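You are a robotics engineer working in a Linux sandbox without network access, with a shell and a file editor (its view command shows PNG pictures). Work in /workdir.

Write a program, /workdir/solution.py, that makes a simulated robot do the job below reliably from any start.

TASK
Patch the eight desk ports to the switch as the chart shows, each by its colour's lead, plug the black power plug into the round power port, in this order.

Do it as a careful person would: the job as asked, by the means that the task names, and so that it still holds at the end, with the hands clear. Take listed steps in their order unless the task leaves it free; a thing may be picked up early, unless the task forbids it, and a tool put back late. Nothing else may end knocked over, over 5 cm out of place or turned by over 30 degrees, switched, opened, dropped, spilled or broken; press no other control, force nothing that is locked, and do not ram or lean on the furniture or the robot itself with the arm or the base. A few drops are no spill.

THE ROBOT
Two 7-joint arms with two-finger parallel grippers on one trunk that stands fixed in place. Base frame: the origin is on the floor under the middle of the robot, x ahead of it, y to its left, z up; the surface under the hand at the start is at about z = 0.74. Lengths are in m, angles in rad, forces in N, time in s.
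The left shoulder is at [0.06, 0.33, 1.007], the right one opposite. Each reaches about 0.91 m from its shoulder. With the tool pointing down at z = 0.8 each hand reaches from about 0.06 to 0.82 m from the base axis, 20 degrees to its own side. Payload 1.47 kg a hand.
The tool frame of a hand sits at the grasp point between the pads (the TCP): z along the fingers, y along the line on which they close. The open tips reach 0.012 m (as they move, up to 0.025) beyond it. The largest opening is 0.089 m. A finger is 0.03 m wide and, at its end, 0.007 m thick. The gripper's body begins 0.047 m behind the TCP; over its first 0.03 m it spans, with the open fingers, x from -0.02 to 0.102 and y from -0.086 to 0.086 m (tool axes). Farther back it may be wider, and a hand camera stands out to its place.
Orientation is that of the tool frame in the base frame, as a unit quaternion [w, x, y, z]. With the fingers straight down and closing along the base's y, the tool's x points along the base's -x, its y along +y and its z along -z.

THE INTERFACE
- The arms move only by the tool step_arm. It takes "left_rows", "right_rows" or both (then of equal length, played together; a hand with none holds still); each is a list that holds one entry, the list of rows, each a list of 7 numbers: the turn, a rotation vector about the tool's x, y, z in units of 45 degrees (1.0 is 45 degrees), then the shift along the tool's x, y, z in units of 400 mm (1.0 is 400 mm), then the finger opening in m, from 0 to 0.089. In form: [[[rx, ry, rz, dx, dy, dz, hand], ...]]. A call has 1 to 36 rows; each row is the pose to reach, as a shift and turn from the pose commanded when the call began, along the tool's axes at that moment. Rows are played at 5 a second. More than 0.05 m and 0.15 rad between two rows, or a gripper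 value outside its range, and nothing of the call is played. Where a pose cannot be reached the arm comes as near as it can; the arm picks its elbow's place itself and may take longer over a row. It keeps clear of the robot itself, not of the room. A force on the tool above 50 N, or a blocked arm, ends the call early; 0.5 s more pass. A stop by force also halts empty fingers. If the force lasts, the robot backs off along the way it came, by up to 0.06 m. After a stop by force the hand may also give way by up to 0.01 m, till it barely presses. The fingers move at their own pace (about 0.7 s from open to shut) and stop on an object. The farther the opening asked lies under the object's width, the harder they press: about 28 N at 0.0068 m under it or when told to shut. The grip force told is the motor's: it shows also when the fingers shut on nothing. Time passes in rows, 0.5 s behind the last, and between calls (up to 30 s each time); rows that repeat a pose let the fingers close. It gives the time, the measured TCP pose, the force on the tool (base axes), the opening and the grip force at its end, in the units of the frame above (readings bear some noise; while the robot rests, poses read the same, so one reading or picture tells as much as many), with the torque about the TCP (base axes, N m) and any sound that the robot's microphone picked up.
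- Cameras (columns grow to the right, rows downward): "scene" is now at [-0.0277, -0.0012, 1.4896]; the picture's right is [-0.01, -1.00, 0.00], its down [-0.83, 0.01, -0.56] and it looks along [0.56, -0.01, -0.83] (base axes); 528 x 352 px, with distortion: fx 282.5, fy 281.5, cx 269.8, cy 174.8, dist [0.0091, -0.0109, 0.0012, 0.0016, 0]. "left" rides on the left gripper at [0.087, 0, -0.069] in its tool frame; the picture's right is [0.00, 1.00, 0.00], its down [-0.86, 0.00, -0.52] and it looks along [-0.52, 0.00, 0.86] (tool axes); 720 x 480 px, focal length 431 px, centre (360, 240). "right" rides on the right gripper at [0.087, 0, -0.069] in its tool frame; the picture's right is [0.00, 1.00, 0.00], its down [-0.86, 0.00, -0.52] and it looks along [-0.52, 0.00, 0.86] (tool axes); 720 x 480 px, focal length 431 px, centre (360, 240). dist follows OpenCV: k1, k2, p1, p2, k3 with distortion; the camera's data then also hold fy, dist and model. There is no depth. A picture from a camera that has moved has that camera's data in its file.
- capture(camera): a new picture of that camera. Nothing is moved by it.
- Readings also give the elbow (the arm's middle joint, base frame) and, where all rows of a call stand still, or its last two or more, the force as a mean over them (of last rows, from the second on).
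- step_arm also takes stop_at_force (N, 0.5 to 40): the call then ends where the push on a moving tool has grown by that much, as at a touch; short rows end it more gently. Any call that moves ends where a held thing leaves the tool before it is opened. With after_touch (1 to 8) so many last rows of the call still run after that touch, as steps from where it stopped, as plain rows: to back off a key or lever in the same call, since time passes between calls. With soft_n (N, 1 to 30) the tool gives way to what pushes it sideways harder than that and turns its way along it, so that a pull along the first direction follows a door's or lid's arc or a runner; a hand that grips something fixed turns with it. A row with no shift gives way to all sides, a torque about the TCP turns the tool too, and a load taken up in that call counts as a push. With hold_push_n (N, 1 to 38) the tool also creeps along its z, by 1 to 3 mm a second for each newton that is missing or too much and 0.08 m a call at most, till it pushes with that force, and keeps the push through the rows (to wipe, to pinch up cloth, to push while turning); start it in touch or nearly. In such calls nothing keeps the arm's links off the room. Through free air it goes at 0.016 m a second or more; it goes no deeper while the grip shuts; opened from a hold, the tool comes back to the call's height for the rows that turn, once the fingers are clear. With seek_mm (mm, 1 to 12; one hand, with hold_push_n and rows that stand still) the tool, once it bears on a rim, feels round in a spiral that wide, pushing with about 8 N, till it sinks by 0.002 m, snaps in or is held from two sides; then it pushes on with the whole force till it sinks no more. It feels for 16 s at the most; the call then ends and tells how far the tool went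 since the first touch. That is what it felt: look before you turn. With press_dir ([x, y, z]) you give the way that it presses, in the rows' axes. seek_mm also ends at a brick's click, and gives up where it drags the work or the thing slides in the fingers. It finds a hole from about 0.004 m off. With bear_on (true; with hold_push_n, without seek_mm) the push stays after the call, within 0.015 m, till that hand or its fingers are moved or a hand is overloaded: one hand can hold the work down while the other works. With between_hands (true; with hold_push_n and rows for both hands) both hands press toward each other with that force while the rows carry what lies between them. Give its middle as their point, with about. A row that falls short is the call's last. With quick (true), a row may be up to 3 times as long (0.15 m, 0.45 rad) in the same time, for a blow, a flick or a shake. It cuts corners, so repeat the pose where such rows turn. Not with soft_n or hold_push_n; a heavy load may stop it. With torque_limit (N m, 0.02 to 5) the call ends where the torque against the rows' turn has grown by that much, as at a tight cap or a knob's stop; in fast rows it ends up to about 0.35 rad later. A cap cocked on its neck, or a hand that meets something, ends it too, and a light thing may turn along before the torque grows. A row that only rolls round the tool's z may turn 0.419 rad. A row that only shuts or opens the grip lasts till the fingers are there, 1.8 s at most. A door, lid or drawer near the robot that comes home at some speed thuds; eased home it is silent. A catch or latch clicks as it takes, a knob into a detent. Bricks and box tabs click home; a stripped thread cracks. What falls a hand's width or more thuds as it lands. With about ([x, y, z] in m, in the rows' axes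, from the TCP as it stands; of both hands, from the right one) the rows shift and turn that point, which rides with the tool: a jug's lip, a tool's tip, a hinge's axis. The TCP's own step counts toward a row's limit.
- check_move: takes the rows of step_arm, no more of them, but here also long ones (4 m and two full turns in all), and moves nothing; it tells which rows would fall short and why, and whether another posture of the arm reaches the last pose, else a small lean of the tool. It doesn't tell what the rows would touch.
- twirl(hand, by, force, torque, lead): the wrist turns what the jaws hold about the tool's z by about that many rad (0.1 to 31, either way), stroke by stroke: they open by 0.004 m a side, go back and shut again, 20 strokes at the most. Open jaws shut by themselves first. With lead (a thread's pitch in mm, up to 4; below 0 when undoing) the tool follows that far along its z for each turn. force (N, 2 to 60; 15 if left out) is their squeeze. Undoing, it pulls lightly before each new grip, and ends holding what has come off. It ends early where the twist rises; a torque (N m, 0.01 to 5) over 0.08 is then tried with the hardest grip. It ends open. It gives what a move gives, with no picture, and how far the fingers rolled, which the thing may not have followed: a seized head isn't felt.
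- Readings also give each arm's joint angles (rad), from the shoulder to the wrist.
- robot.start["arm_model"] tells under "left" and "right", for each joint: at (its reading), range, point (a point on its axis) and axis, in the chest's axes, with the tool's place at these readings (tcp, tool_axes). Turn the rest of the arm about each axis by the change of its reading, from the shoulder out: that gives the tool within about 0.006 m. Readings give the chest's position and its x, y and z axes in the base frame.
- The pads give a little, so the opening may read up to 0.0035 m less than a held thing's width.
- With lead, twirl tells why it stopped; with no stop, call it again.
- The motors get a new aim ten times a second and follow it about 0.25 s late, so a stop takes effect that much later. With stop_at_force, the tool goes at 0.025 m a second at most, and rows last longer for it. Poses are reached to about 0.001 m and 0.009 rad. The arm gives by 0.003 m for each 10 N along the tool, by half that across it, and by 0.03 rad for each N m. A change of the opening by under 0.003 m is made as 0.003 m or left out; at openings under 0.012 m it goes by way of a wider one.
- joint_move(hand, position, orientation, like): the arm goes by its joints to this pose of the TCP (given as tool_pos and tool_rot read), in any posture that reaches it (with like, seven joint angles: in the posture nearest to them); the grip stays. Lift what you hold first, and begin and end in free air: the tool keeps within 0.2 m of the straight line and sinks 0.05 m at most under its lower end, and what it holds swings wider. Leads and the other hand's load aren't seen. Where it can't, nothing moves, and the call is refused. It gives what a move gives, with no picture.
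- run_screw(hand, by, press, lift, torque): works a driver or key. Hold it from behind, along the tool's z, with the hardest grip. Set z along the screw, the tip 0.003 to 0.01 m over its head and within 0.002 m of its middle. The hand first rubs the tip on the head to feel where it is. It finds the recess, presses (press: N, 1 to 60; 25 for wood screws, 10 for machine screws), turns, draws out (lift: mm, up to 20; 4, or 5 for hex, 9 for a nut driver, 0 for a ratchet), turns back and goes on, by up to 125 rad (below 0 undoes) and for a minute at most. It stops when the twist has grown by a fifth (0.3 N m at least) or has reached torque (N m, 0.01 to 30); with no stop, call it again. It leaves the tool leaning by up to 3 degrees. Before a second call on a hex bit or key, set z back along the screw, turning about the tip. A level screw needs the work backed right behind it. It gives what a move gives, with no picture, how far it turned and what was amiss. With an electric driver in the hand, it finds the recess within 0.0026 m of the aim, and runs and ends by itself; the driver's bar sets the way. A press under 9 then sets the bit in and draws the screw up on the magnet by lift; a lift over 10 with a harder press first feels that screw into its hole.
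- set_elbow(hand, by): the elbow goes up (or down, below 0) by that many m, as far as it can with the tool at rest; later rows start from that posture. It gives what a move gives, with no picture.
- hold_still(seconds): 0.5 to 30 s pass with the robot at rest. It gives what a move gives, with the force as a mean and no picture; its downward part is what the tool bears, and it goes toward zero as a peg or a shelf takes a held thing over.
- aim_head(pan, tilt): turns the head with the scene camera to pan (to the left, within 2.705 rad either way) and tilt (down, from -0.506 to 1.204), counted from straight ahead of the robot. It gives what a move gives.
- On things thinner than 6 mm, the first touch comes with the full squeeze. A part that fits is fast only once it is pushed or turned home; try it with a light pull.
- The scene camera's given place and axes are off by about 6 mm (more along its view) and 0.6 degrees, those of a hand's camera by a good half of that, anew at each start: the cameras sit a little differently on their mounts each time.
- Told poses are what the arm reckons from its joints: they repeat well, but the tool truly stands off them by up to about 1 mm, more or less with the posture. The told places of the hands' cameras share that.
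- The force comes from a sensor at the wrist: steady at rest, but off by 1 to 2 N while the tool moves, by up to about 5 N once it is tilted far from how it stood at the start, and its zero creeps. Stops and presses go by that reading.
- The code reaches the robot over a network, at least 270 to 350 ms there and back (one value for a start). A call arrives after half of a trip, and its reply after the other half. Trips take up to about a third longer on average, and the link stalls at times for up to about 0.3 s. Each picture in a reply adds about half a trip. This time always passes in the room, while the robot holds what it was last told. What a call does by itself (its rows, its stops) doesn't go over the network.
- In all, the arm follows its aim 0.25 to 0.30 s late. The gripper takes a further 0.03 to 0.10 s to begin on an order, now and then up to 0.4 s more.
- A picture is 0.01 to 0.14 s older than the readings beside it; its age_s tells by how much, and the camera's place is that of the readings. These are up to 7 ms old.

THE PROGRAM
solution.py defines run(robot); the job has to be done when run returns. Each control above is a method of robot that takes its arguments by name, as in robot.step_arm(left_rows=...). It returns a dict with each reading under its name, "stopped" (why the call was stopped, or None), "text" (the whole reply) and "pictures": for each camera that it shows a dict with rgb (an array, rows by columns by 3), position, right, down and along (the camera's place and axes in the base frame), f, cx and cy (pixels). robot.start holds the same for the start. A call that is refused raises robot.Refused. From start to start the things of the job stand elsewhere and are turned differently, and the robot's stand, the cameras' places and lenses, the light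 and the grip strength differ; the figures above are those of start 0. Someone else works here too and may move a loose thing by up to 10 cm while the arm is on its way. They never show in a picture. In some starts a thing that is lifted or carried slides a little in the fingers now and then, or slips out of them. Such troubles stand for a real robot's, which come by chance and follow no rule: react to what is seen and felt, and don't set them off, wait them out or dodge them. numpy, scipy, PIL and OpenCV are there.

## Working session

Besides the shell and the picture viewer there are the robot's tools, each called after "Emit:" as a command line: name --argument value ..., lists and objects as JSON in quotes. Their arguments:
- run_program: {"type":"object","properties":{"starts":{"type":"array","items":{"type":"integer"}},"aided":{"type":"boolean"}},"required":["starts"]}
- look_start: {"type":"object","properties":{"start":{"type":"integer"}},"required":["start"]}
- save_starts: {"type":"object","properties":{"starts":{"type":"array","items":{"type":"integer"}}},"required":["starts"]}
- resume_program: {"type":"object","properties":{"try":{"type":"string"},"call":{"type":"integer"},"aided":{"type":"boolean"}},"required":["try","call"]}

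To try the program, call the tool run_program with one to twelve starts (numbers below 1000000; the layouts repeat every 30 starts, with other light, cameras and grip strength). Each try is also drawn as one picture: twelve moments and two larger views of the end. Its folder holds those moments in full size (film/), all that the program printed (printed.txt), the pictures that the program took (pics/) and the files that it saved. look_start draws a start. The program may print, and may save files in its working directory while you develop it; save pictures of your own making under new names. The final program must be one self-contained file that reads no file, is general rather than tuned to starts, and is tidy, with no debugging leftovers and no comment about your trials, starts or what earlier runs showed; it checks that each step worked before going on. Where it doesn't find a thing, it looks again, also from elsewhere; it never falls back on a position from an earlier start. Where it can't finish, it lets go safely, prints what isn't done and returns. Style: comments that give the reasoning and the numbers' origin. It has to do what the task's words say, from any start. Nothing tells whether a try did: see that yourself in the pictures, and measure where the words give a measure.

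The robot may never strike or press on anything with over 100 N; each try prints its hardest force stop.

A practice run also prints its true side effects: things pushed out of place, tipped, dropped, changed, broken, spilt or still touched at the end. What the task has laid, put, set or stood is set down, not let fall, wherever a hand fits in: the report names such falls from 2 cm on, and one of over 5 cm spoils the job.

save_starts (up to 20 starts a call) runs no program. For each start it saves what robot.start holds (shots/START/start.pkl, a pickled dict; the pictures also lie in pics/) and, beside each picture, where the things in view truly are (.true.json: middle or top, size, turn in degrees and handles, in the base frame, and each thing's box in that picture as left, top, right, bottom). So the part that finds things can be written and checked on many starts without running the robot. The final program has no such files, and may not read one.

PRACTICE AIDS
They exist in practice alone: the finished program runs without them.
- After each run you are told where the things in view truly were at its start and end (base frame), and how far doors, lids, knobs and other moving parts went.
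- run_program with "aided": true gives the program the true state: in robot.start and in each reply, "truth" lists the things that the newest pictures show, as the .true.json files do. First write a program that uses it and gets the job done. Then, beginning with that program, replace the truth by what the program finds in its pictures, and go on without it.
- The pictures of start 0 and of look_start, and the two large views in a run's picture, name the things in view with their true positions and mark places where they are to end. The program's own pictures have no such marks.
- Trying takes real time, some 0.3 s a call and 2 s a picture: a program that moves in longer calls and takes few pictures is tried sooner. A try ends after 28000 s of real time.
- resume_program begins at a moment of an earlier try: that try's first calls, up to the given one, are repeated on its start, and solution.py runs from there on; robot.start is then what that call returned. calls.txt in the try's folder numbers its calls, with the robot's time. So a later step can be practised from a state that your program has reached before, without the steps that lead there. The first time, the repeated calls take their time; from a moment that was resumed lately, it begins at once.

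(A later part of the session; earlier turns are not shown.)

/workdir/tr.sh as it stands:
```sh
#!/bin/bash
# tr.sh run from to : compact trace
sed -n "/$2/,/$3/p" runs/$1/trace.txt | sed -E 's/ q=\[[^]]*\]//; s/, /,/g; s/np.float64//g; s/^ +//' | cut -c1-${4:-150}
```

Emit:
run_program --starts '[150,132,136,137,140,142,144,145,153,154,159,169]'

```text
start 150: the program ran to its end; ended at 1192 s after 464 calls; force stops 0; side effects: none; picture: runs/026_start150/film.png
truly, at the start (base frame, m): red patch lead middle [0.424, 0.407, 0.743]; red plug middle [0.547, 0.416, 0.746], turned -93.0 degrees; red plug middle [0.545, 0.383, 0.746], turned -94.0 degrees; yellow patch lead middle [0.391, 0.204, 0.742]; yellow plug middle [0.508, 0.243, 0.746], turned -79.0 degrees; yellow plug middle [0.514, 0.21, 0.746], turned -79.0 degrees; green patch lead middle [0.524, 0.417, 0.743]; green plug middle [0.645, 0.437, 0.746], turned -89.0 degrees; green plug middle [0.648, 0.404, 0.746], turned -88.0 degrees; blue patch lead middle [0.356, 0.355, 0.74]; blue plug middle [0.479, 0.356, 0.746], turned -97.0 degrees; blue plug middle [0.475, 0.323, 0.746], turned -97.0 degrees; orange patch lead middle [0.51, -0.211, 0.743]; orange plug middle [0.632, -0.229, 0.746], turned -106.0 degrees; orange plug middle [0.623, -0.261, 0.746], turned -106.0 degrees; purple patch lead middle [0.536, -0.459, 0.743]
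truly, at the end (base frame, m): red patch lead middle [0.5, 0.188, 0.773]; red plug middle [0.644, 0.17, 0.825], turned -90.0 degrees; red plug middle [0.54, 0.11, 0.772], turned -91.0 degrees; yellow patch lead middle [0.517, 0.102, 0.784]; yellow plug middle [0.645, 0.14, 0.825], turned -91.0 degrees; yellow plug middle [0.54, 0.17, 0.772], turned -92.0 degrees; green patch lead middle [0.501, 0.146, 0.779]; green plug middle [0.645, 0.11, 0.825], turned -90.0 degrees; green plug middle [0.54, 0.08, 0.772], turned -92.0 degrees; blue patch lead middle [0.498, 0.071, 0.77]; blue plug middle [0.54, 0.14, 0.772], turned -90.0 degrees; blue plug middle [0.645, 0.08, 0.825], turned -89.0 degrees; orange patch lead middle [0.5, 0.059, 0.77]; orange plug middle [0.645, 0.05, 0.825], turned -91.0 degrees; orange plug middle [0.54, -0.01, 0.772], turned -88.0 degrees; purple patch lead middle [0.503, -0.018, 0.779]
All eight leads and the power plug are in.

start 132: the program ran to its end; ended at 1139 s after 446 calls; force stops 0; side effects: none; picture: runs/026_start132/film.png
truly, at the start (base frame, m): red patch lead middle [0.409, 0.309, 0.743]; red plug middle [0.529, 0.338, 0.746], turned -84.0 degrees; red plug middle [0.532, 0.305, 0.746], turned -84.0 degrees; yellow patch lead middle [0.47, 0.124, 0.743]; yellow plug middle [0.577, 0.186, 0.746], turned -68.0 degrees; yellow plug middle [0.59, 0.155, 0.746], turned -68.0 degrees; green patch lead middle [0.473, 0.358, 0.742]; green plug middle [0.576, 0.384, 0.746], turned -52.0 degrees; green plug middle [0.596, 0.358, 0.746], turned -52.0 degrees; blue patch lead middle [0.53, 0.275, 0.743]; blue plug middle [0.655, 0.288, 0.746], turned -100.0 degrees; blue plug middle [0.649, 0.256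, 0.746], turned -100.0 degrees; orange patch lead middle [0.504, -0.335, 0.743]; orange plug middle [0.627, -0.33, 0.746], turned -95.0 degrees; orange plug middle [0.624, -0.363, 0.746], turned -95.0 degrees; purple patch lead middle [0.534, -0.569, 0.743]
truly, at the end (base frame, m): red patch lead middle [0.5, 0.088, 0.772]; red plug middle [0.645, 0.07, 0.825], turned -91.0 degrees; red plug middle [0.54, 0.01, 0.772], turned -91.0 degrees; yellow patch lead middle [0.522, -0.002, 0.778]; yellow plug middle [0.644, 0.04, 0.825], turned -90.0 degrees; yellow plug middle [0.54, 0.07, 0.772], turned -90.0 degrees; green patch lead middle [0.531, 0.075, 0.793]; green plug middle [0.645, 0.01, 0.825], turned -90.0 degrees; green plug middle [0.539, -0.019, 0.772], turned -92.0 degrees; blue patch lead middle [0.5, -0.036, 0.773]; blue plug middle [0.54, 0.04, 0.772], turned -91.0 degrees; blue plug middle [0.644, -0.02, 0.825], turned -89.0 degrees; orange patch lead middle [0.507, -0.051, 0.767]; orange plug middle [0.645, -0.05, 0.825], turned -89.0 degrees; orange plug middle [0.54, -0.11, 0.772], turned -90.0 degrees; purple patch lead middle [0.503, -0.117, 0.779]
All eight leads and the power plug are in.

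start 136: the program ran to its end; ended at 1200 s after 460 calls; force stops 0; side effects: none; picture: runs/026_start136/film.png
truly, at the start (base frame, m): red patch lead middle [0.457, 0.322, 0.743]; red plug middle [0.579, 0.339, 0.746], turned -90.0 degrees; red plug middle [0.579, 0.306, 0.746], turned -90.0 degrees; yellow patch lead middle [0.515, 0.237, 0.743]; yellow plug middle [0.62, 0.258, 0.746], turned -56.0 degrees; yellow plug middle [0.638, 0.231, 0.746], turned -56.0 degrees; green patch lead middle [0.285, 0.467, 0.742]; green plug middle [0.406, 0.492, 0.746], turned -86.0 degrees; green plug middle [0.408, 0.459, 0.746], turned -86.0 degrees; blue patch lead middle [0.317, 0.335, 0.743]; blue plug middle [0.438, 0.356, 0.746], turned -88.0 degrees; blue plug middle [0.44, 0.323, 0.746], turned -87.0 degrees; orange patch lead middle [0.345, -0.222, 0.743]; orange plug middle [0.468, -0.216, 0.746], turned -94.0 degrees; orange plug middle [0.465, -0.249, 0.746], turned -101.0 degrees; purple patch lead middle [0.28, -0.358, 0.742]
truly, at the end (base frame, m): red patch lead middle [0.401, 0.189, 0.773]; red plug middle [0.545, 0.17, 0.825], turned -90.0 degrees; red plug middle [0.44, 0.11, 0.772], turned -91.0 degrees; yellow patch lead middle [0.445, 0.223, 0.776]; yellow plug middle [0.44, 0.17, 0.772], turned -90.0 degrees; yellow plug middle [0.545, 0.141, 0.825], turned -92.0 degrees; green patch lead middle [0.4, 0.145, 0.778]; green plug middle [0.545, 0.11, 0.825], turned -90.0 degrees; green plug middle [0.44, 0.08, 0.772], turned -92.0 degrees; blue patch lead middle [0.4, 0.071, 0.769]; blue plug middle [0.44, 0.141, 0.772], turned -92.0 degrees; blue plug middle [0.545, 0.08, 0.825], turned -89.0 degrees; orange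 patch lead middle [0.406, 0.063, 0.769]; orange plug middle [0.545, 0.05, 0.825], turned -91.0 degrees; orange plug middle [0.44, -0.01, 0.772], turned -89.0 degrees; purple patch lead middle [0.403, -0.017, 0.779]
All eight leads and the power plug are in.

start 137: the program ran to its end; ended at 1287 s after 487 calls; force stops 0; side effects: none; picture: runs/026_start137/film.png
truly, at the start (base frame, m): red patch lead middle [0.675, 0.484, 0.744]; red plug middle [0.769, 0.564, 0.746], turned -62.0 degrees; red plug middle [0.787, 0.535, 0.746], turned -57.0 degrees; yellow patch lead middle [0.42, 0.397, 0.741]; yellow plug middle [0.538, 0.433, 0.746], turned -80.0 degrees; yellow plug middle [0.543, 0.401, 0.746], turned -80.0 degrees; green patch lead middle [0.515, 0.656, 0.743]; green plug middle [0.638, 0.647, 0.746], turned -102.0 degrees; green plug middle [0.631, 0.614, 0.746], turned -102.0 degrees; blue patch lead middle [0.645, 0.491, 0.744]; blue plug middle [0.764, 0.466, 0.746], turned -113.0 degrees; blue plug middle [0.754, 0.43, 0.746], turned -108.0 degrees; orange patch lead middle [0.555, -0.108, 0.743]; orange plug middle [0.674, -0.075, 0.746], turned -82.0 degrees; orange plug middle [0.678, -0.107, 0.746], turned -82.0 degrees; purple patch lead middle [0.539, -0.333, 0.743]
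truly, at the end (base frame, m): red patch lead middle [0.567, 0.313, 0.772]; red plug middle [0.695, 0.32, 0.825], turned -90.0 degrees; red plug middle [0.589, 0.261, 0.772], turned -92.0 degrees; yellow patch lead middle [0.573, 0.247, 0.778]; yellow plug middle [0.695, 0.29, 0.825], turned -89.0 degrees; yellow plug middle [0.59, 0.32, 0.772], turned -89.0 degrees; green patch lead middle [0.55, 0.293, 0.778]; green plug middle [0.695, 0.26, 0.825], turned -90.0 degrees; green plug middle [0.59, 0.23, 0.772], turned -90.0 degrees; blue patch lead middle [0.563, 0.282, 0.775]; blue plug middle [0.589, 0.29, 0.772], turned -90.0 degrees; blue plug middle [0.695, 0.23, 0.825], turned -90.0 degrees; orange patch lead middle [0.553, 0.213, 0.769]; orange plug middle [0.695, 0.2, 0.825], turned -91.0 degrees; orange plug middle [0.59, 0.14, 0.772], turned -89.0 degrees; purple patch lead middle [0.554, 0.132, 0.779]
All eight leads and the power plug are in.

start 140: the program ran to its end; ended at 1366 s after 530 calls; force stops 0; side effects: none; picture: runs/026_start140/film.png
truly, at the start (base frame, m): red patch lead middle [0.555, 0.371, 0.747]; red plug middle [0.676, 0.381, 0.746], turned -91.0 degrees; red plug middle [0.675, 0.348, 0.746], turned -91.0 degrees; yellow patch lead middle [0.405, 0.298, 0.742]; yellow plug middle [0.522, 0.339, 0.746], turned -78.0 degrees; yellow plug middle [0.528, 0.307, 0.746], turned -78.0 degrees; green patch lead middle [0.563, 0.602, 0.743]; green plug middle [0.671, 0.541, 0.746], turned -127.0 degrees; green plug middle [0.651, 0.515, 0.746], turned -127.0 degrees; blue patch lead middle [0.4, 0.426, 0.742]; blue plug middle [0.523, 0.422, 0.746], turned -100.0 degrees; blue plug middle [0.517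, 0.39, 0.746], turned -100.0 degrees; orange patch lead middle [0.416, -0.196, 0.743]; orange plug middle [0.539, -0.19, 0.746], turned -95.0 degrees; orange plug middle [0.537, -0.222, 0.746], turned -95.0 degrees; purple patch lead middle [0.507, -0.39, 0.743]
truly, at the end (base frame, m): red patch lead middle [0.529, 0.209, 0.784]; red plug middle [0.54, 0.16, 0.772], turned -90.0 degrees; red plug middle [0.644, 0.22, 0.825], turned -90.0 degrees; yellow patch lead middle [0.526, 0.238, 0.773]; yellow plug middle [0.645, 0.19, 0.825], turned -89.0 degrees; yellow plug middle [0.54, 0.22, 0.772], turned -90.0 degrees; green patch lead middle [0.5, 0.194, 0.78]; green plug middle [0.645, 0.16, 0.825], turned -90.0 degrees; green plug middle [0.54, 0.131, 0.772], turned -91.0 degrees; blue patch lead middle [0.5, 0.123, 0.773]; blue plug middle [0.54, 0.19, 0.772], turned -91.0 degrees; blue plug middle [0.645, 0.13, 0.825], turned -90.0 degrees; orange patch lead middle [0.496, 0.11, 0.77]; orange plug middle [0.645, 0.1, 0.825], turned -91.0 degrees; orange plug middle [0.54, 0.04, 0.772], turned -89.0 degrees; purple patch lead middle [0.503, 0.033, 0.779]
All eight leads and the power plug are in.

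start 142: the program ran to its end; ended at 1238 s after 471 calls; force stops 0; side effects: none; picture: runs/026_start142/film.png
truly, at the start (base frame, m): red patch lead middle [0.587, 0.472, 0.747]; red plug middle [0.699, 0.423, 0.746], turned -118.0 degrees; red plug middle [0.683, 0.394, 0.746], turned -118.0 degrees; yellow patch lead middle [0.407, 0.352, 0.743]; yellow plug middle [0.53, 0.356, 0.746], turned -96.0 degrees; yellow plug middle [0.527, 0.323, 0.746], turned -96.0 degrees; green patch lead middle [0.414, 0.592, 0.743]; green plug middle [0.537, 0.602, 0.746], turned -93.0 degrees; green plug middle [0.535, 0.569, 0.746], turned -93.0 degrees; blue patch lead middle [0.51, 0.436, 0.743]; blue plug middle [0.622, 0.488, 0.746], turned -73.0 degrees; blue plug middle [0.632, 0.456, 0.746], turned -73.0 degrees; orange patch lead middle [0.386, -0.16, 0.742]; orange plug middle [0.503, -0.122, 0.746], turned -80.0 degrees; orange plug middle [0.509, -0.154, 0.746], turned -80.0 degrees; purple patch lead middle [0.442, -0.298, 0.743]
truly, at the end (base frame, m): red patch lead middle [0.529, 0.246, 0.779]; red plug middle [0.54, 0.21, 0.772], turned -90.0 degrees; red plug middle [0.645, 0.27, 0.825], turned -89.0 degrees; yellow patch lead middle [0.523, 0.197, 0.778]; yellow plug middle [0.645, 0.24, 0.825], turned -90.0 degrees; yellow plug middle [0.54, 0.27, 0.772], turned -91.0 degrees; green patch lead middle [0.5, 0.245, 0.782]; green plug middle [0.645, 0.21, 0.825], turned -90.0 degrees; green plug middle [0.54, 0.181, 0.772], turned -91.0 degrees; blue patch lead middle [0.497, 0.174, 0.775]; blue plug middle [0.54, 0.24, 0.772], turned -91.0 degrees; blue plug middle [0.645, 0.18, 0.825], turned -89.0 degrees; orange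 patch lead middle [0.506, 0.162, 0.767]; orange plug middle [0.645, 0.151, 0.825], turned -92.0 degrees; orange plug middle [0.54, 0.09, 0.772], turned -90.0 degrees; purple patch lead middle [0.505, 0.081, 0.778]
All eight leads and the power plug are in.

start 144: the program ran to its end; ended at 1152 s after 462 calls; force stops 0; side effects: none; picture: runs/026_start144/film.png
truly, at the start (base frame, m): red patch lead middle [0.507, 0.423, 0.743]; red plug middle [0.618, 0.456, 0.746], turned -65.0 degrees; red plug middle [0.632, 0.426, 0.746], turned -65.0 degrees; yellow patch lead middle [0.327, 0.213, 0.742]; yellow plug middle [0.439, 0.265, 0.746], turned -73.0 degrees; yellow plug middle [0.449, 0.233, 0.746], turned -73.0 degrees; green patch lead middle [0.554, 0.597, 0.743]; green plug middle [0.666, 0.544, 0.746], turned -123.0 degrees; green plug middle [0.648, 0.517, 0.746], turned -123.0 degrees; blue patch lead middle [0.365, 0.373, 0.743]; blue plug middle [0.486, 0.398, 0.746], turned -86.0 degrees; blue plug middle [0.488, 0.365, 0.746], turned -86.0 degrees; orange patch lead middle [0.375, -0.24, 0.743]; orange plug middle [0.485, -0.185, 0.746], turned -71.0 degrees; orange plug middle [0.496, -0.216, 0.746], turned -71.0 degrees; purple patch lead middle [0.487, -0.376, 0.743]
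truly, at the end (base frame, m): red patch lead middle [0.461, 0.249, 0.773]; red plug middle [0.595, 0.22, 0.825], turned -90.0 degrees; red plug middle [0.49, 0.16, 0.772], turned -90.0 degrees; yellow patch lead middle [0.473, 0.148, 0.777]; yellow plug middle [0.595, 0.19, 0.825], turned -89.0 degrees; yellow plug middle [0.49, 0.22, 0.772], turned -90.0 degrees; green patch lead middle [0.455, 0.2, 0.777]; green plug middle [0.595, 0.16, 0.825], turned -90.0 degrees; green plug middle [0.49, 0.13, 0.772], turned -91.0 degrees; blue patch lead middle [0.45, 0.117, 0.772]; blue plug middle [0.49, 0.19, 0.772], turned -91.0 degrees; blue plug middle [0.595, 0.13, 0.825], turned -89.0 degrees; orange patch lead middle [0.44, 0.081, 0.774]; orange plug middle [0.595, 0.101, 0.825], turned -92.0 degrees; orange plug middle [0.49, 0.04, 0.772], turned -89.0 degrees; purple patch lead middle [0.45, 0.036, 0.784]
All eight leads and the power plug are in.

start 145: the program ran to its end; ended at 1467 s after 593 calls; force stops 0; side effects: none; picture: runs/026_start145/film.png
truly, at the start (base frame, m): red patch lead middle [0.587, 0.439, 0.743]; red plug middle [0.706, 0.476, 0.746], turned -80.0 degrees; red plug middle [0.709, 0.444, 0.746], turned -79.0 degrees; yellow patch lead middle [0.432, 0.225, 0.742]; yellow plug middle [0.55, 0.258, 0.746], turned -82.0 degrees; yellow plug middle [0.555, 0.226, 0.746], turned -82.0 degrees; green patch lead middle [0.637, 0.575, 0.743]; green plug middle [0.759, 0.551, 0.746], turned -109.0 degrees; green plug middle [0.748, 0.52, 0.746], turned -109.0 degrees; blue patch lead middle [0.645, 0.402, 0.743]; blue plug middle [0.77, 0.385, 0.746], turned -107.0 degrees; blue plug middle [0.756, 0.356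, 0.746], turned -102.0 degrees; orange patch lead middle [0.517, -0.184, 0.744]; orange plug middle [0.637, -0.179, 0.746], turned -96.0 degrees; orange plug middle [0.641, -0.2, 0.746], turned -93.0 degrees; purple patch lead middle [0.57, -0.424, 0.743]
truly, at the end (base frame, m): red patch lead middle [0.558, 0.192, 0.774]; red plug middle [0.59, 0.16, 0.772], turned -89.0 degrees; red plug middle [0.694, 0.22, 0.825], turned -89.0 degrees; yellow patch lead middle [0.574, 0.149, 0.775]; yellow plug middle [0.695, 0.19, 0.825], turned -89.0 degrees; yellow plug middle [0.59, 0.22, 0.772], turned -91.0 degrees; green patch lead middle [0.557, 0.199, 0.774]; green plug middle [0.695, 0.16, 0.825], turned -90.0 degrees; green plug middle [0.59, 0.131, 0.772], turned -92.0 degrees; blue patch lead middle [0.565, 0.177, 0.78]; blue plug middle [0.587, 0.191, 0.773], turned -92.0 degrees; blue plug middle [0.695, 0.13, 0.825], turned -90.0 degrees; orange patch lead middle [0.567, 0.109, 0.772]; orange plug middle [0.695, 0.1, 0.825], turned -91.0 degrees; orange plug middle [0.589, 0.04, 0.772], turned -89.0 degrees; purple patch lead middle [0.565, 0.034, 0.788]
All eight leads and the power plug are in.

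start 153: the program ran to its end; ended at 1111 s after 452 calls; force stops 0; side effects: none; picture: runs/026_start153/film.png
truly, at the start (base frame, m): red patch lead middle [0.436, 0.498, 0.743]; red plug middle [0.557, 0.523, 0.746], turned -86.0 degrees; red plug middle [0.559, 0.49, 0.746], turned -86.0 degrees; yellow patch lead middle [0.435, 0.358, 0.743]; yellow plug middle [0.556, 0.381, 0.746], turned -87.0 degrees; yellow plug middle [0.558, 0.348, 0.746], turned -87.0 degrees; green patch lead middle [0.578, 0.547, 0.743]; green plug middle [0.696, 0.565, 0.746], turned -78.0 degrees; green plug middle [0.703, 0.533, 0.746], turned -78.0 degrees; blue patch lead middle [0.542, 0.453, 0.743]; blue plug middle [0.664, 0.476, 0.746], turned -91.0 degrees; blue plug middle [0.664, 0.443, 0.746], turned -91.0 degrees; orange patch lead middle [0.43, -0.178, 0.744]; orange plug middle [0.54, -0.118, 0.746], turned -68.0 degrees; orange plug middle [0.55, -0.151, 0.746], turned -71.0 degrees; purple patch lead middle [0.412, -0.295, 0.743]
truly, at the end (base frame, m): red patch lead middle [0.501, 0.289, 0.773]; red plug middle [0.645, 0.27, 0.825], turned -90.0 degrees; red plug middle [0.54, 0.21, 0.772], turned -91.0 degrees; yellow patch lead middle [0.534, 0.194, 0.775]; yellow plug middle [0.645, 0.241, 0.825], turned -91.0 degrees; yellow plug middle [0.54, 0.27, 0.772], turned -89.0 degrees; green patch lead middle [0.512, 0.256, 0.78]; green plug middle [0.645, 0.21, 0.825], turned -90.0 degrees; green plug middle [0.539, 0.18, 0.772], turned -91.0 degrees; blue patch lead middle [0.5, 0.172, 0.769]; blue plug middle [0.539, 0.24, 0.772], turned -90.0 degrees; blue plug middle [0.645, 0.18, 0.825], turned -89.0 degrees; orange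 patch lead middle [0.497, 0.117, 0.775]; orange plug middle [0.645, 0.15, 0.825], turned -90.0 degrees; orange plug middle [0.54, 0.09, 0.772], turned -89.0 degrees; purple patch lead middle [0.506, 0.081, 0.78]
All eight leads and the power plug are in.

start 154: the program ran to its end; ended at 1564 s after 581 calls; force stops 0; side effects: none; picture: runs/026_start154/film.png
truly, at the start (base frame, m): red patch lead middle [0.507, 0.151, 0.743]; red plug middle [0.63, 0.14, 0.746], turned -103.0 degrees; red plug middle [0.623, 0.108, 0.746], turned -103.0 degrees; yellow patch lead middle [0.361, 0.033, 0.743]; yellow plug middle [0.484, 0.037, 0.746], turned -96.0 degrees; yellow plug middle [0.48, 0.004, 0.746], turned -96.0 degrees; green patch lead middle [0.467, 0.257, 0.743]; green plug middle [0.588, 0.23, 0.746], turned -111.0 degrees; green plug middle [0.576, 0.199, 0.746], turned -111.0 degrees; blue patch lead middle [0.581, 0.023, 0.743]; blue plug middle [0.678, 0.033, 0.746], turned -55.0 degrees; blue plug middle [0.697, 0.006, 0.746], turned -55.0 degrees; orange patch lead middle [0.325, -0.53, 0.742]; orange plug middle [0.436, -0.478, 0.746], turned -72.0 degrees; orange plug middle [0.446, -0.509, 0.746], turned -72.0 degrees; purple patch lead middle [0.5, -0.719, 0.743]
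truly, at the end (base frame, m): red patch lead middle [0.451, -0.061, 0.773]; red plug middle [0.594, -0.08, 0.825], turned -90.0 degrees; red plug middle [0.49, -0.14, 0.772], turned -91.0 degrees; yellow patch lead middle [0.475, -0.152, 0.776]; yellow plug middle [0.595, -0.11, 0.825], turned -89.0 degrees; yellow plug middle [0.49, -0.08, 0.772], turned -90.0 degrees; green patch lead middle [0.453, -0.103, 0.778]; green plug middle [0.595, -0.14, 0.825], turned -90.0 degrees; green plug middle [0.49, -0.17, 0.772], turned -91.0 degrees; blue patch lead middle [0.447, -0.178, 0.771]; blue plug middle [0.49, -0.11, 0.772], turned -91.0 degrees; blue plug middle [0.595, -0.17, 0.825], turned -89.0 degrees; orange patch lead middle [0.451, -0.188, 0.768]; orange plug middle [0.595, -0.199, 0.825], turned -91.0 degrees; orange plug middle [0.49, -0.26, 0.772], turned -89.0 degrees; purple patch lead middle [0.457, -0.27, 0.775]
All eight leads and the power plug are in.

start 159: the program ran to its end; ended at 1433 s after 518 calls; force stops 0; side effects: none; picture: runs/026_start159/film.png
truly, at the start (base frame, m): red patch lead middle [0.625, 0.447, 0.745]; red plug middle [0.724, 0.516, 0.746], turned -60.0 degrees; red plug middle [0.741, 0.487, 0.746], turned -60.0 degrees; yellow patch lead middle [0.43, 0.335, 0.742]; yellow plug middle [0.55, 0.308, 0.746], turned -110.0 degrees; yellow plug middle [0.539, 0.277, 0.746], turned -110.0 degrees; green patch lead middle [0.585, 0.632, 0.743]; green plug middle [0.705, 0.605, 0.746], turned -110.0 degrees; green plug middle [0.694, 0.574, 0.746], turned -110.0 degrees; blue patch lead middle [0.534, 0.535, 0.743]; blue plug middle [0.655, 0.51, 0.746], turned -110.0 degrees; blue plug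 middle [0.644, 0.479, 0.746], turned -110.0 degrees; orange patch lead middle [0.57, -0.099, 0.743]; orange plug middle [0.692, -0.082, 0.746], turned -90.0 degrees; orange plug middle [0.692, -0.115, 0.746], turned -90.0 degrees; purple patch lead middle [0.607, -0.313, 0.743]
truly, at the end (base frame, m): red patch lead middle [0.552, 0.299, 0.774]; red plug middle [0.695, 0.32, 0.825], turned -88.0 degrees; red plug middle [0.59, 0.26, 0.772], turned -90.0 degrees; yellow patch lead middle [0.582, 0.245, 0.773]; yellow plug middle [0.695, 0.29, 0.825], turned -91.0 degrees; yellow plug middle [0.59, 0.32, 0.772], turned -90.0 degrees; green patch lead middle [0.566, 0.302, 0.793]; green plug middle [0.59, 0.23, 0.772], turned -91.0 degrees; green plug middle [0.695, 0.26, 0.825], turned -90.0 degrees; blue patch lead middle [0.545, 0.231, 0.775]; blue plug middle [0.59, 0.29, 0.772], turned -91.0 degrees; blue plug middle [0.695, 0.23, 0.825], turned -90.0 degrees; orange patch lead middle [0.547, 0.209, 0.77]; orange plug middle [0.695, 0.201, 0.825], turned -92.0 degrees; orange plug middle [0.589, 0.14, 0.772], turned -88.0 degrees; purple patch lead middle [0.553, 0.132, 0.779]
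All eight leads and the power plug are in.

start 169: the program ran to its end; ended at 1257 s after 488 calls; force stops 0; side effects: none; picture: runs/026_start169/film.png
truly, at the start (base frame, m): red patch lead middle [0.623, 0.401, 0.743]; red plug middle [0.713, 0.387, 0.746], turned -64.0 degrees; red plug middle [0.727, 0.357, 0.746], turned -64.0 degrees; yellow patch lead middle [0.493, 0.354, 0.744]; yellow plug middle [0.61, 0.334, 0.746], turned -108.0 degrees; yellow plug middle [0.608, 0.3, 0.746], turned -108.0 degrees; green patch lead middle [0.581, 0.532, 0.743]; green plug middle [0.703, 0.516, 0.746], turned -105.0 degrees; green plug middle [0.695, 0.484, 0.746], turned -105.0 degrees; blue patch lead middle [0.419, 0.42, 0.744]; blue plug middle [0.544, 0.424, 0.746], turned -93.0 degrees; blue plug middle [0.536, 0.396, 0.746], turned -88.0 degrees; orange patch lead middle [0.414, -0.137, 0.743]; orange plug middle [0.532, -0.173, 0.746], turned -115.0 degrees; orange plug middle [0.518, -0.203, 0.746], turned -115.0 degrees; purple patch lead middle [0.44, -0.437, 0.743]
truly, at the end (base frame, m): red patch lead middle [0.532, 0.256, 0.778]; red plug middle [0.645, 0.22, 0.825], turned -90.0 degrees; red plug middle [0.54, 0.16, 0.772], turned -91.0 degrees; yellow patch lead middle [0.508, 0.159, 0.784]; yellow plug middle [0.644, 0.19, 0.825], turned -90.0 degrees; yellow plug middle [0.54, 0.22, 0.772], turned -90.0 degrees; green patch lead middle [0.504, 0.201, 0.781]; green plug middle [0.645, 0.16, 0.825], turned -90.0 degrees; green plug middle [0.539, 0.131, 0.772], turned -92.0 degrees; blue patch lead middle [0.514, 0.128, 0.786]; blue plug middle [0.54, 0.19, 0.772], turned -89.0 degrees; blue plug middle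 [0.645, 0.13, 0.825], turned -89.0 degrees; orange patch lead middle [0.506, 0.114, 0.768]; orange plug middle [0.645, 0.101, 0.825], turned -92.0 degrees; orange plug middle [0.54, 0.04, 0.772], turned -89.0 degrees; purple patch lead middle [0.504, 0.031, 0.779]
All eight leads and the power plug are in.
```

```bash
cd /workdir; ./sum.sh $(ls runs | grep ^026) | sed -E 's/( (stop|short))+/ ~/g' | grep -v "^  ok\|^check\|^end" | cut -c1-170; grep -n "== blue" runs/026_start145/trace.txt
```

```text
##### 026_start132
white 0 t=85 | l 1.41 outer s17-18
purple 0 t=869 | r 0.38 direct0 ~ p-4.5 SNAP s75-79
black 0 t=1020 | r 1.44 s88-89
##### 026_start136
white 1 t=146 | r 0.03 direct1 SLIP[-4.75 0. 0.18] 0.56 0.14 !ALLOW [ 0.44  -0.172  0.767 -0.254 -0.1 ~ s21-23
blue 0 t=267 | l 0.40 direct1 p-7.6 p-6.6 SNAP s28-31
orange 0 t=383 | r 0.07 direct1 ~ p-4. SNAP s36-39
yellow 0 t=490 | l 3.09 s44-45
##### 026_start137
white 0 t=94 | r 2.31 cable26 s17-18
purple 0 t=955 | r 1.52 ~ s78-80
black 0 t=1153 | r 2.10 s91-92
##### 026_start140
yellow 1 t=128 | l 0.17 direct1 SLIP[-3.5 0. 0.18] 0.66 0.12 !ALLOW [ 0.519  0.338  0.77   0.208 -0.1 ~ s21-23
orange 1 t=395 | r 4.25 cable26 NOT TAKEN s40-41
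orange 1 t=428 | r 3.72 cable26 s42-43
red 0 t=512 | l 2.77 front s48-50
red 1 t=611 | l 1.22 front s55-56
green 0 t=916 | l 1.53 s77-78
black 0 t=1223 | r 0.39 direct0 NOT TAKEN s101-102
black 0 t=1236 | r 2.39 direct0 NOT TAKEN s103-104
black 0 t=1250 | r 2.51 cable26 s105-106
##### 026_start142
white 0 t=88 | r 1.09 direct0 s17-18
red 0 t=566 | l 1.58 s51-52
red 0 t=618 | l 3.29 outer s53-54
##### 026_start144
yellow 0 t=176 | l 1.22 outer s25-26
orange 1 t=674 | r 0.16 direct0 NOT TAKEN s63-64
purple 0 t=881 | r 0.52 direct0 ~ p-4.5 SNAP s79-83
black 0 t=1030 | r 1.48 s92-93
##### 026_start145
yellow 0 t=178 | l 1.22 outer s25-26
orange 0 t=309 | r 2.50 cable16 s35-37
red 0 t=458 | l 0.35 direct0 ~ s46-49
red 1 t=602 | l 0.16 direct1 p-1.2 wig SLIP[-8.75 0. 0.13] 0.50 0.30 !ALLOW [ 0.589  0.369  0.769  1.381 -0.1 s54-59
red 1 t=688 | l 0.14 direct1 SLIP[ 3. 0. -0.17] 0.73 0.12 !ALLOW [0.61  0.439 0.765 1.531 0.175 0. p-0.3 SNAP s60-64
blue 1 t=796 | l 0.03 direct0 SLIP[ 0.5 0. -0.12] 0.70 0.11 !ALLOW [ 0.655  0.39   0.766  0.811  0.1 p-2.9 ~ SNAP s69-73
green 0 t=964 | l 0.66 direct0 ~ p-6.6 SNAP s82-86
purple 0 t=1096 | r 0.50 direct0 p-7.9 p-8.5 p-15.1 p-7.5 p-16.6 p-7.1 ~ wig REGRIP s95-100
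purple 1 t=1290 | l 0.56 direct1 p-8.3 p-12. p-6.4 SNAP s105-112
##### 026_start150
yellow 1 t=131 | l 0.03 direct1 SLIP[-7. -1. 0.13] 0.61 0.27 !ALLOW [ 0.515  0.245  0.767  0.169 -0.1 ~ s21-23
white 0 t=233 | r 2.33 s28-29
black 0 t=1065 | r 1.46 s91-92
##### 026_start153
yellow 0 t=180 | l 1.60 direct0 p-13.2 p-11.7 p-14.9 p-14.5 p-17.8 p-4.8 SNAP s25-30
pink 0 t=645 | r 3.35 slide !SLID NOT TAKEN s59-60
##### 026_start154
white 0 t=291 | r 3.88 cable26 NOT TAKEN s33-37
white 0 t=323 | r 4.48 cable16 s38-42
white 0 t=384 | r 2.68 cable26 ~ NOT TAKEN s43-44
white 0 t=422 | r 4.74 cable26 ~ NOT TAKEN s45-47
white 0 t=464 | r 4.46 cable26 s48-50
white 1 t=566 | r 3.51 cable26 ~ s55-59
white 1 t=621 | r 3.50 cable26 s60-65
white 1 t=675 | r 4.11 cable26 ~ s66-70
blue 0 t=788 | l 3.83 outer s75-76
pink 0 t=1073 | r 3.44 cable26 s93-94
##### 026_start159
yellow 0 t=98 | l 1.52 outer s17-18
yellow 1 t=190 | l 0.35 direct1 SLIP[6.5 0. 0.1] 0.58 0.24 !ALLOW [0.55  0.388 0.771 2.722 0.098 0. p-4.3 SNAP s23-27
red 1 t=652 | l 0.33 direct1 NOT TAKEN s56-59
red 1 t=686 | l 2.33 direct1 s60-62
green 0 t=912 | l 0.33 direct0 ~ s75-78
purple 0 t=1110 | r 1.52 s89-91
black 0 t=1302 | r 2.47 s102-103
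black 0 t=1349 | l 0.19 direct0 p-8. p-7. SNAP s104-106
##### 026_start169
white 0 t=89 | r 2.59 cable26 s17-18
yellow 0 t=453 | l 3.35 slide outer !SLID NOT TAKEN s43-46
yellow 0 t=491 | l 2.25 ~ NOT TAKEN s47-48
yellow 0 t=515 | l 3.22 outer s49-50
green 0 t=864 | l 1.27 direct0 p-5.7 ~ SNAP ~ s75-78
black 0 t=1133 | r 1.49 s96-97
427:== blue 0 745.8
457:== blue 1 795.7
```

View /workdir/runs/026_start145/film.png

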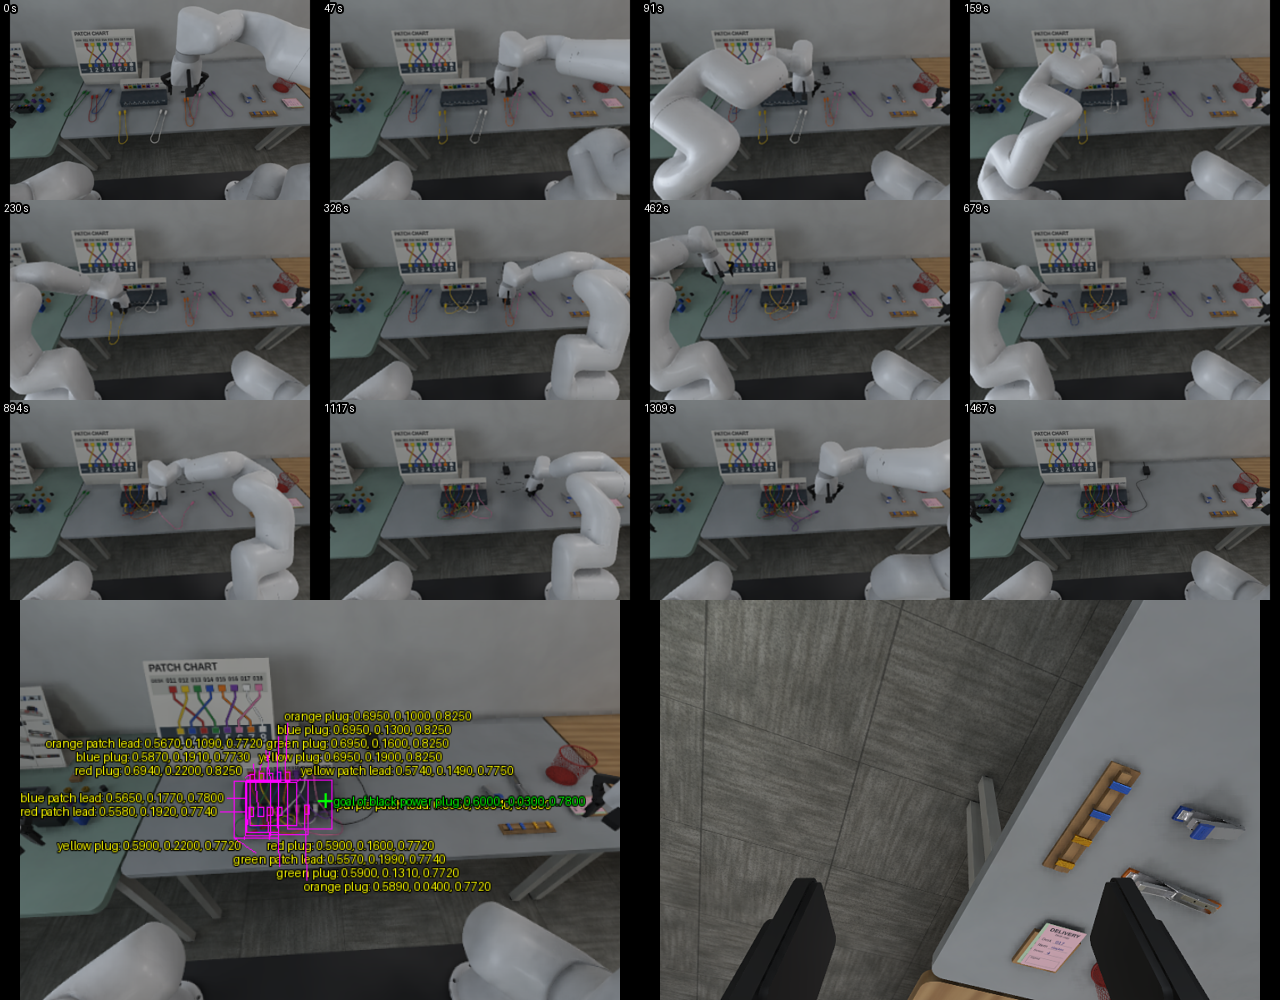

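```bash
cd /workdir; wc -l src/*.py; ./tr.sh 026_start145 "shot 68" "shot 76" 220 | head -80
```

```text
   65 src/a_head.py
   53 src/b_view.py
   69 src/c_rack.py
   51 src/d_calib.py
   37 src/e_colour.py
  303 src/f_plan.py
  197 src/g_arm.py
  688 src/h_job.py
 1463 total
shot 68
l t=788.5 p=[0.0742,0.014,0.1058,0.0,-0.0,0.004] miss=1.9/0.004 F=[-3.1,-1.1,0.0] w=0.0136  
probe 0 0 [-3.9 -0.1  0.1]
l t=790.2 p=[0.083,0.0139,0.1063,0.002,-0.01,0.002] miss=5.5/0.010 F=[-11.5,1.7,2.8] w=0.0136 snap 
l t=791.3 p=[0.0838,0.0141,0.1056,0.002,0.006,-0.002] miss=1.5/0.006 F=[3.6,-1.8,-1.5] w=0.0136  
l t=792.5 p=[0.0817,0.0141,0.1063,0.002,0.006,-0.002] miss=0.8/0.006 F=[0.8,-1.0,-0.1] w=0.0184  
l t=795.7 p=[0.0822,0.0137,0.1604,0.0,0.006,-0.002] miss=0.5/0.006 F=[0.9,-0.9,-0.1] w=0.0184  
== blue 1 795.7
l t=798.9 p=[0.015,0.2327,0.2202,0.4128,-0.0055,0.0032] miss=0.8/0.005 F=[1.2,-0.9,0.1] w=0.0888  
shot 69
plug [0.064 0.284 0.   ] 0.83 0.88 (-0.011,0.0,0.0025,0.0)
grip left [0.656 0.392 0.767 0.831 0.    0.   ] cost 0.03 direct0    
spot [0.01  0.285 0.   ] 0.83
l t=802.4 p=[0.0576,0.2765,0.1276,0.8316,-0.0008,-0.0018] miss=1.3/0.002 F=[1.0,-1.0,0.2] w=0.0888  
shot 70
plug [0.064 0.284 0.   ] 0.81 0.89 (-0.011,0.0,0.0025,0.0)
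l t=804.9 p=[0.0575,0.2763,0.1272,0.8119,-0.0008,-0.0018] miss=1.1/0.002 F=[1.2,-0.9,0.1] w=0.0228  
l t=809.1 p=[0.0568,0.2761,0.0429,0.8119,-0.0,0.0] miss=0.4/0.001 F=[1.0,-1.1,0.0] w=0.0228  
l t=811.0 p=[0.0568,0.2764,0.0266,0.8119,-0.0,0.0] miss=0.7/0.001 F=[1.2,-1.1,0.2] w=0.0228  
l t=812.3 p=[0.0569,0.2763,0.0266,0.8119,-0.0008,-0.0018] miss=0.7/0.002 F=[1.3,-1.1,0.0] w=0.0136  

width 0.0136 
check every row is in reach
l t=826.0 p=[-0.0446,0.1346,0.0868,0.01,0.002,0.002] miss=1.3/0.009 F=[1.6,-1.1,0.1] w=0.0136  
shot 71
slip [ 0.5   0.   -0.12] 0.70 0.11
!allow [ 0.655  0.39   0.766  0.811  0.124 -0.   ]
check every row is in reach
l t=829.9 p=[-0.0473,0.1348,0.0863,0.0042,0.1281,-0.0023] miss=1.2/0.004 F=[1.1,-1.2,0.0] w=0.0136  
shot 72
slip [0.25 0.   0.  ] 0.65 0.00
l t=835.1 p=[-0.0381,0.0729,0.0545,0.0063,0.136,-0.0044] miss=3.5/0.012 F=[1.6,-1.6,4.7] w=0.0136  
l t=836.1 p=[-0.0391,0.0731,0.0527,-0.0001,0.1281,0.002] miss=1.7/0.004 F=[2.3,-2.5,5.5] w=0.0136  
shot 73
l t=838.1 p=[-0.0323,0.0741,0.0504,-0.0041,0.1161,0.0022] miss=2.3/0.008 F=[-0.6,-2.2,4.0] w=0.0136  
probe 0 0 [-2.9  0.3 -1.5]
l t=839.7 p=[-0.0255,0.0743,0.0509,-0.0042,0.108,0.0042] miss=7.4/0.016 F=[-13.6,-0.1,9.8] w=0.0136  
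l t=840.9 p=[-0.0235,0.0741,0.051,-0.0063,0.1,0.0063] miss=10.8/0.024 F=[-17.5,0.9,8.6] w=0.0136  
l t=842.3 p=[-0.023,0.0741,0.0512,-0.0082,0.09,0.0044] miss=15.4/0.034 F=[-25.5,0.7,10.8] w=0.0136  
l t=843.5 p=[-0.0219,0.0744,0.0511,-0.0123,0.078,0.0065] miss=19.7/0.046 F=[-33.6,1.2,13.8] w=0.0136  
l t=844.8 p=[-0.0216,0.0744,0.0512,-0.0143,0.068,0.0085] miss=24.1/0.056 F=[-40.4,0.8,13.8] w=0.0136  
l t=845.8 p=[-0.0235,0.0741,0.05,-0.0039,0.1181,-0.0018] miss=0.5/0.006 F=[1.5,-1.5,4.2] w=0.0136 snap 
l t=847.5 p=[-0.0243,0.074,0.05,-0.0039,0.1141,-0.0018] miss=0.6/0.010 F=[-1.4,-1.8,1.1] w=0.0184  
l t=852.7 p=[-0.0233,0.0747,0.1574,0.0016,0.1141,0.0079] miss=2.7/0.010 F=[1.6,-1.4,0.0] w=0.0184  
l t=854.4 p=[-0.0237,0.0754,0.2597,0.0017,0.1161,0.0059] miss=0.9/0.002 F=[1.3,-1.0,0.0] w=0.0184  
l t=856.4 p=[-0.3303,0.4441,0.3098,1.1982,-0.0039,-0.0022] miss=0.9/0.004 F=[1.3,-1.4,0.2] w=0.0184  
== pink 0 856.4
r t=859.8 p=[0.0373,-0.3781,0.2192,-0.2688,-0.0059,-0.0008] miss=2.1/0.006 F=[0.0,-1.6,0.1] w=0.0888  
shot 74
plug [ 0.09  -0.377  0.   ] -0.35 0.86 (-0.011,0.0,0.0025,0.0)
plug [ 0.077 -0.407  0.   ] -0.35 0.86 (-0.011,0.0,0.0025,0.0)
grip right [ 0.678 -0.26   0.767 -0.356  0.     0.   ] cost 0.09 direct0    
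spot [ 0.07  -0.315  0.   ] -0.35
r t=863.6 p=[0.0797,-0.3732,0.1279,-0.3497,0.0056,0.003] miss=0.9/0.006 F=[0.2,-1.1,0.3] w=0.0888  
shot 75
plug [ 0.09  -0.377  0.   ] -0.35 0.88 (-0.011,0.0,0.0025,0.0)
plug [ 0.078 -0.407  0.   ] -0.35 0.88 (-0.011,0.0,0.0025,0.0)
r t=866.4 p=[0.0797,-0.3732,0.1283,-0.3497,0.0056,0.003] miss=1.3/0.006 F=[0.3,-1.2,0.1] w=0.0228  
r t=870.6 p=[0.0795,-0.3731,0.0442,-0.3497,0.0056,0.003] miss=1.2/0.006 F=[0.3,-1.4,0.6] w=0.0228  
r t=871.9 p=[0.0806,-0.3731,0.0431,-0.3599,-0.0036,-0.0027] miss=0.9/0.004 F=[0.3,-1.2,0.4] w=0.0228  
r t=873.7 p=[0.0806,-0.3733,0.0293,-0.3599,-0.0016,-0.0023] miss=2.4/0.004 F=[-1.1,-1.0,3.5] w=0.0228  
r t=875.2 p=[0.0802,-0.3737,0.0287,-0.3599,0.0007,-0.0039] miss=1.8/0.004 F=[0.0,-1.5,2.9] w=0.0136  

width 0.0136 
check every row is in reach
r t=893.6 p=[-0.0435,-0.1046,0.0894,-0.006,-0.004,-0.0] miss=1.9/0.005 F=[-0.1,-1.2,0.6] w=0.0136  
shot 76
```

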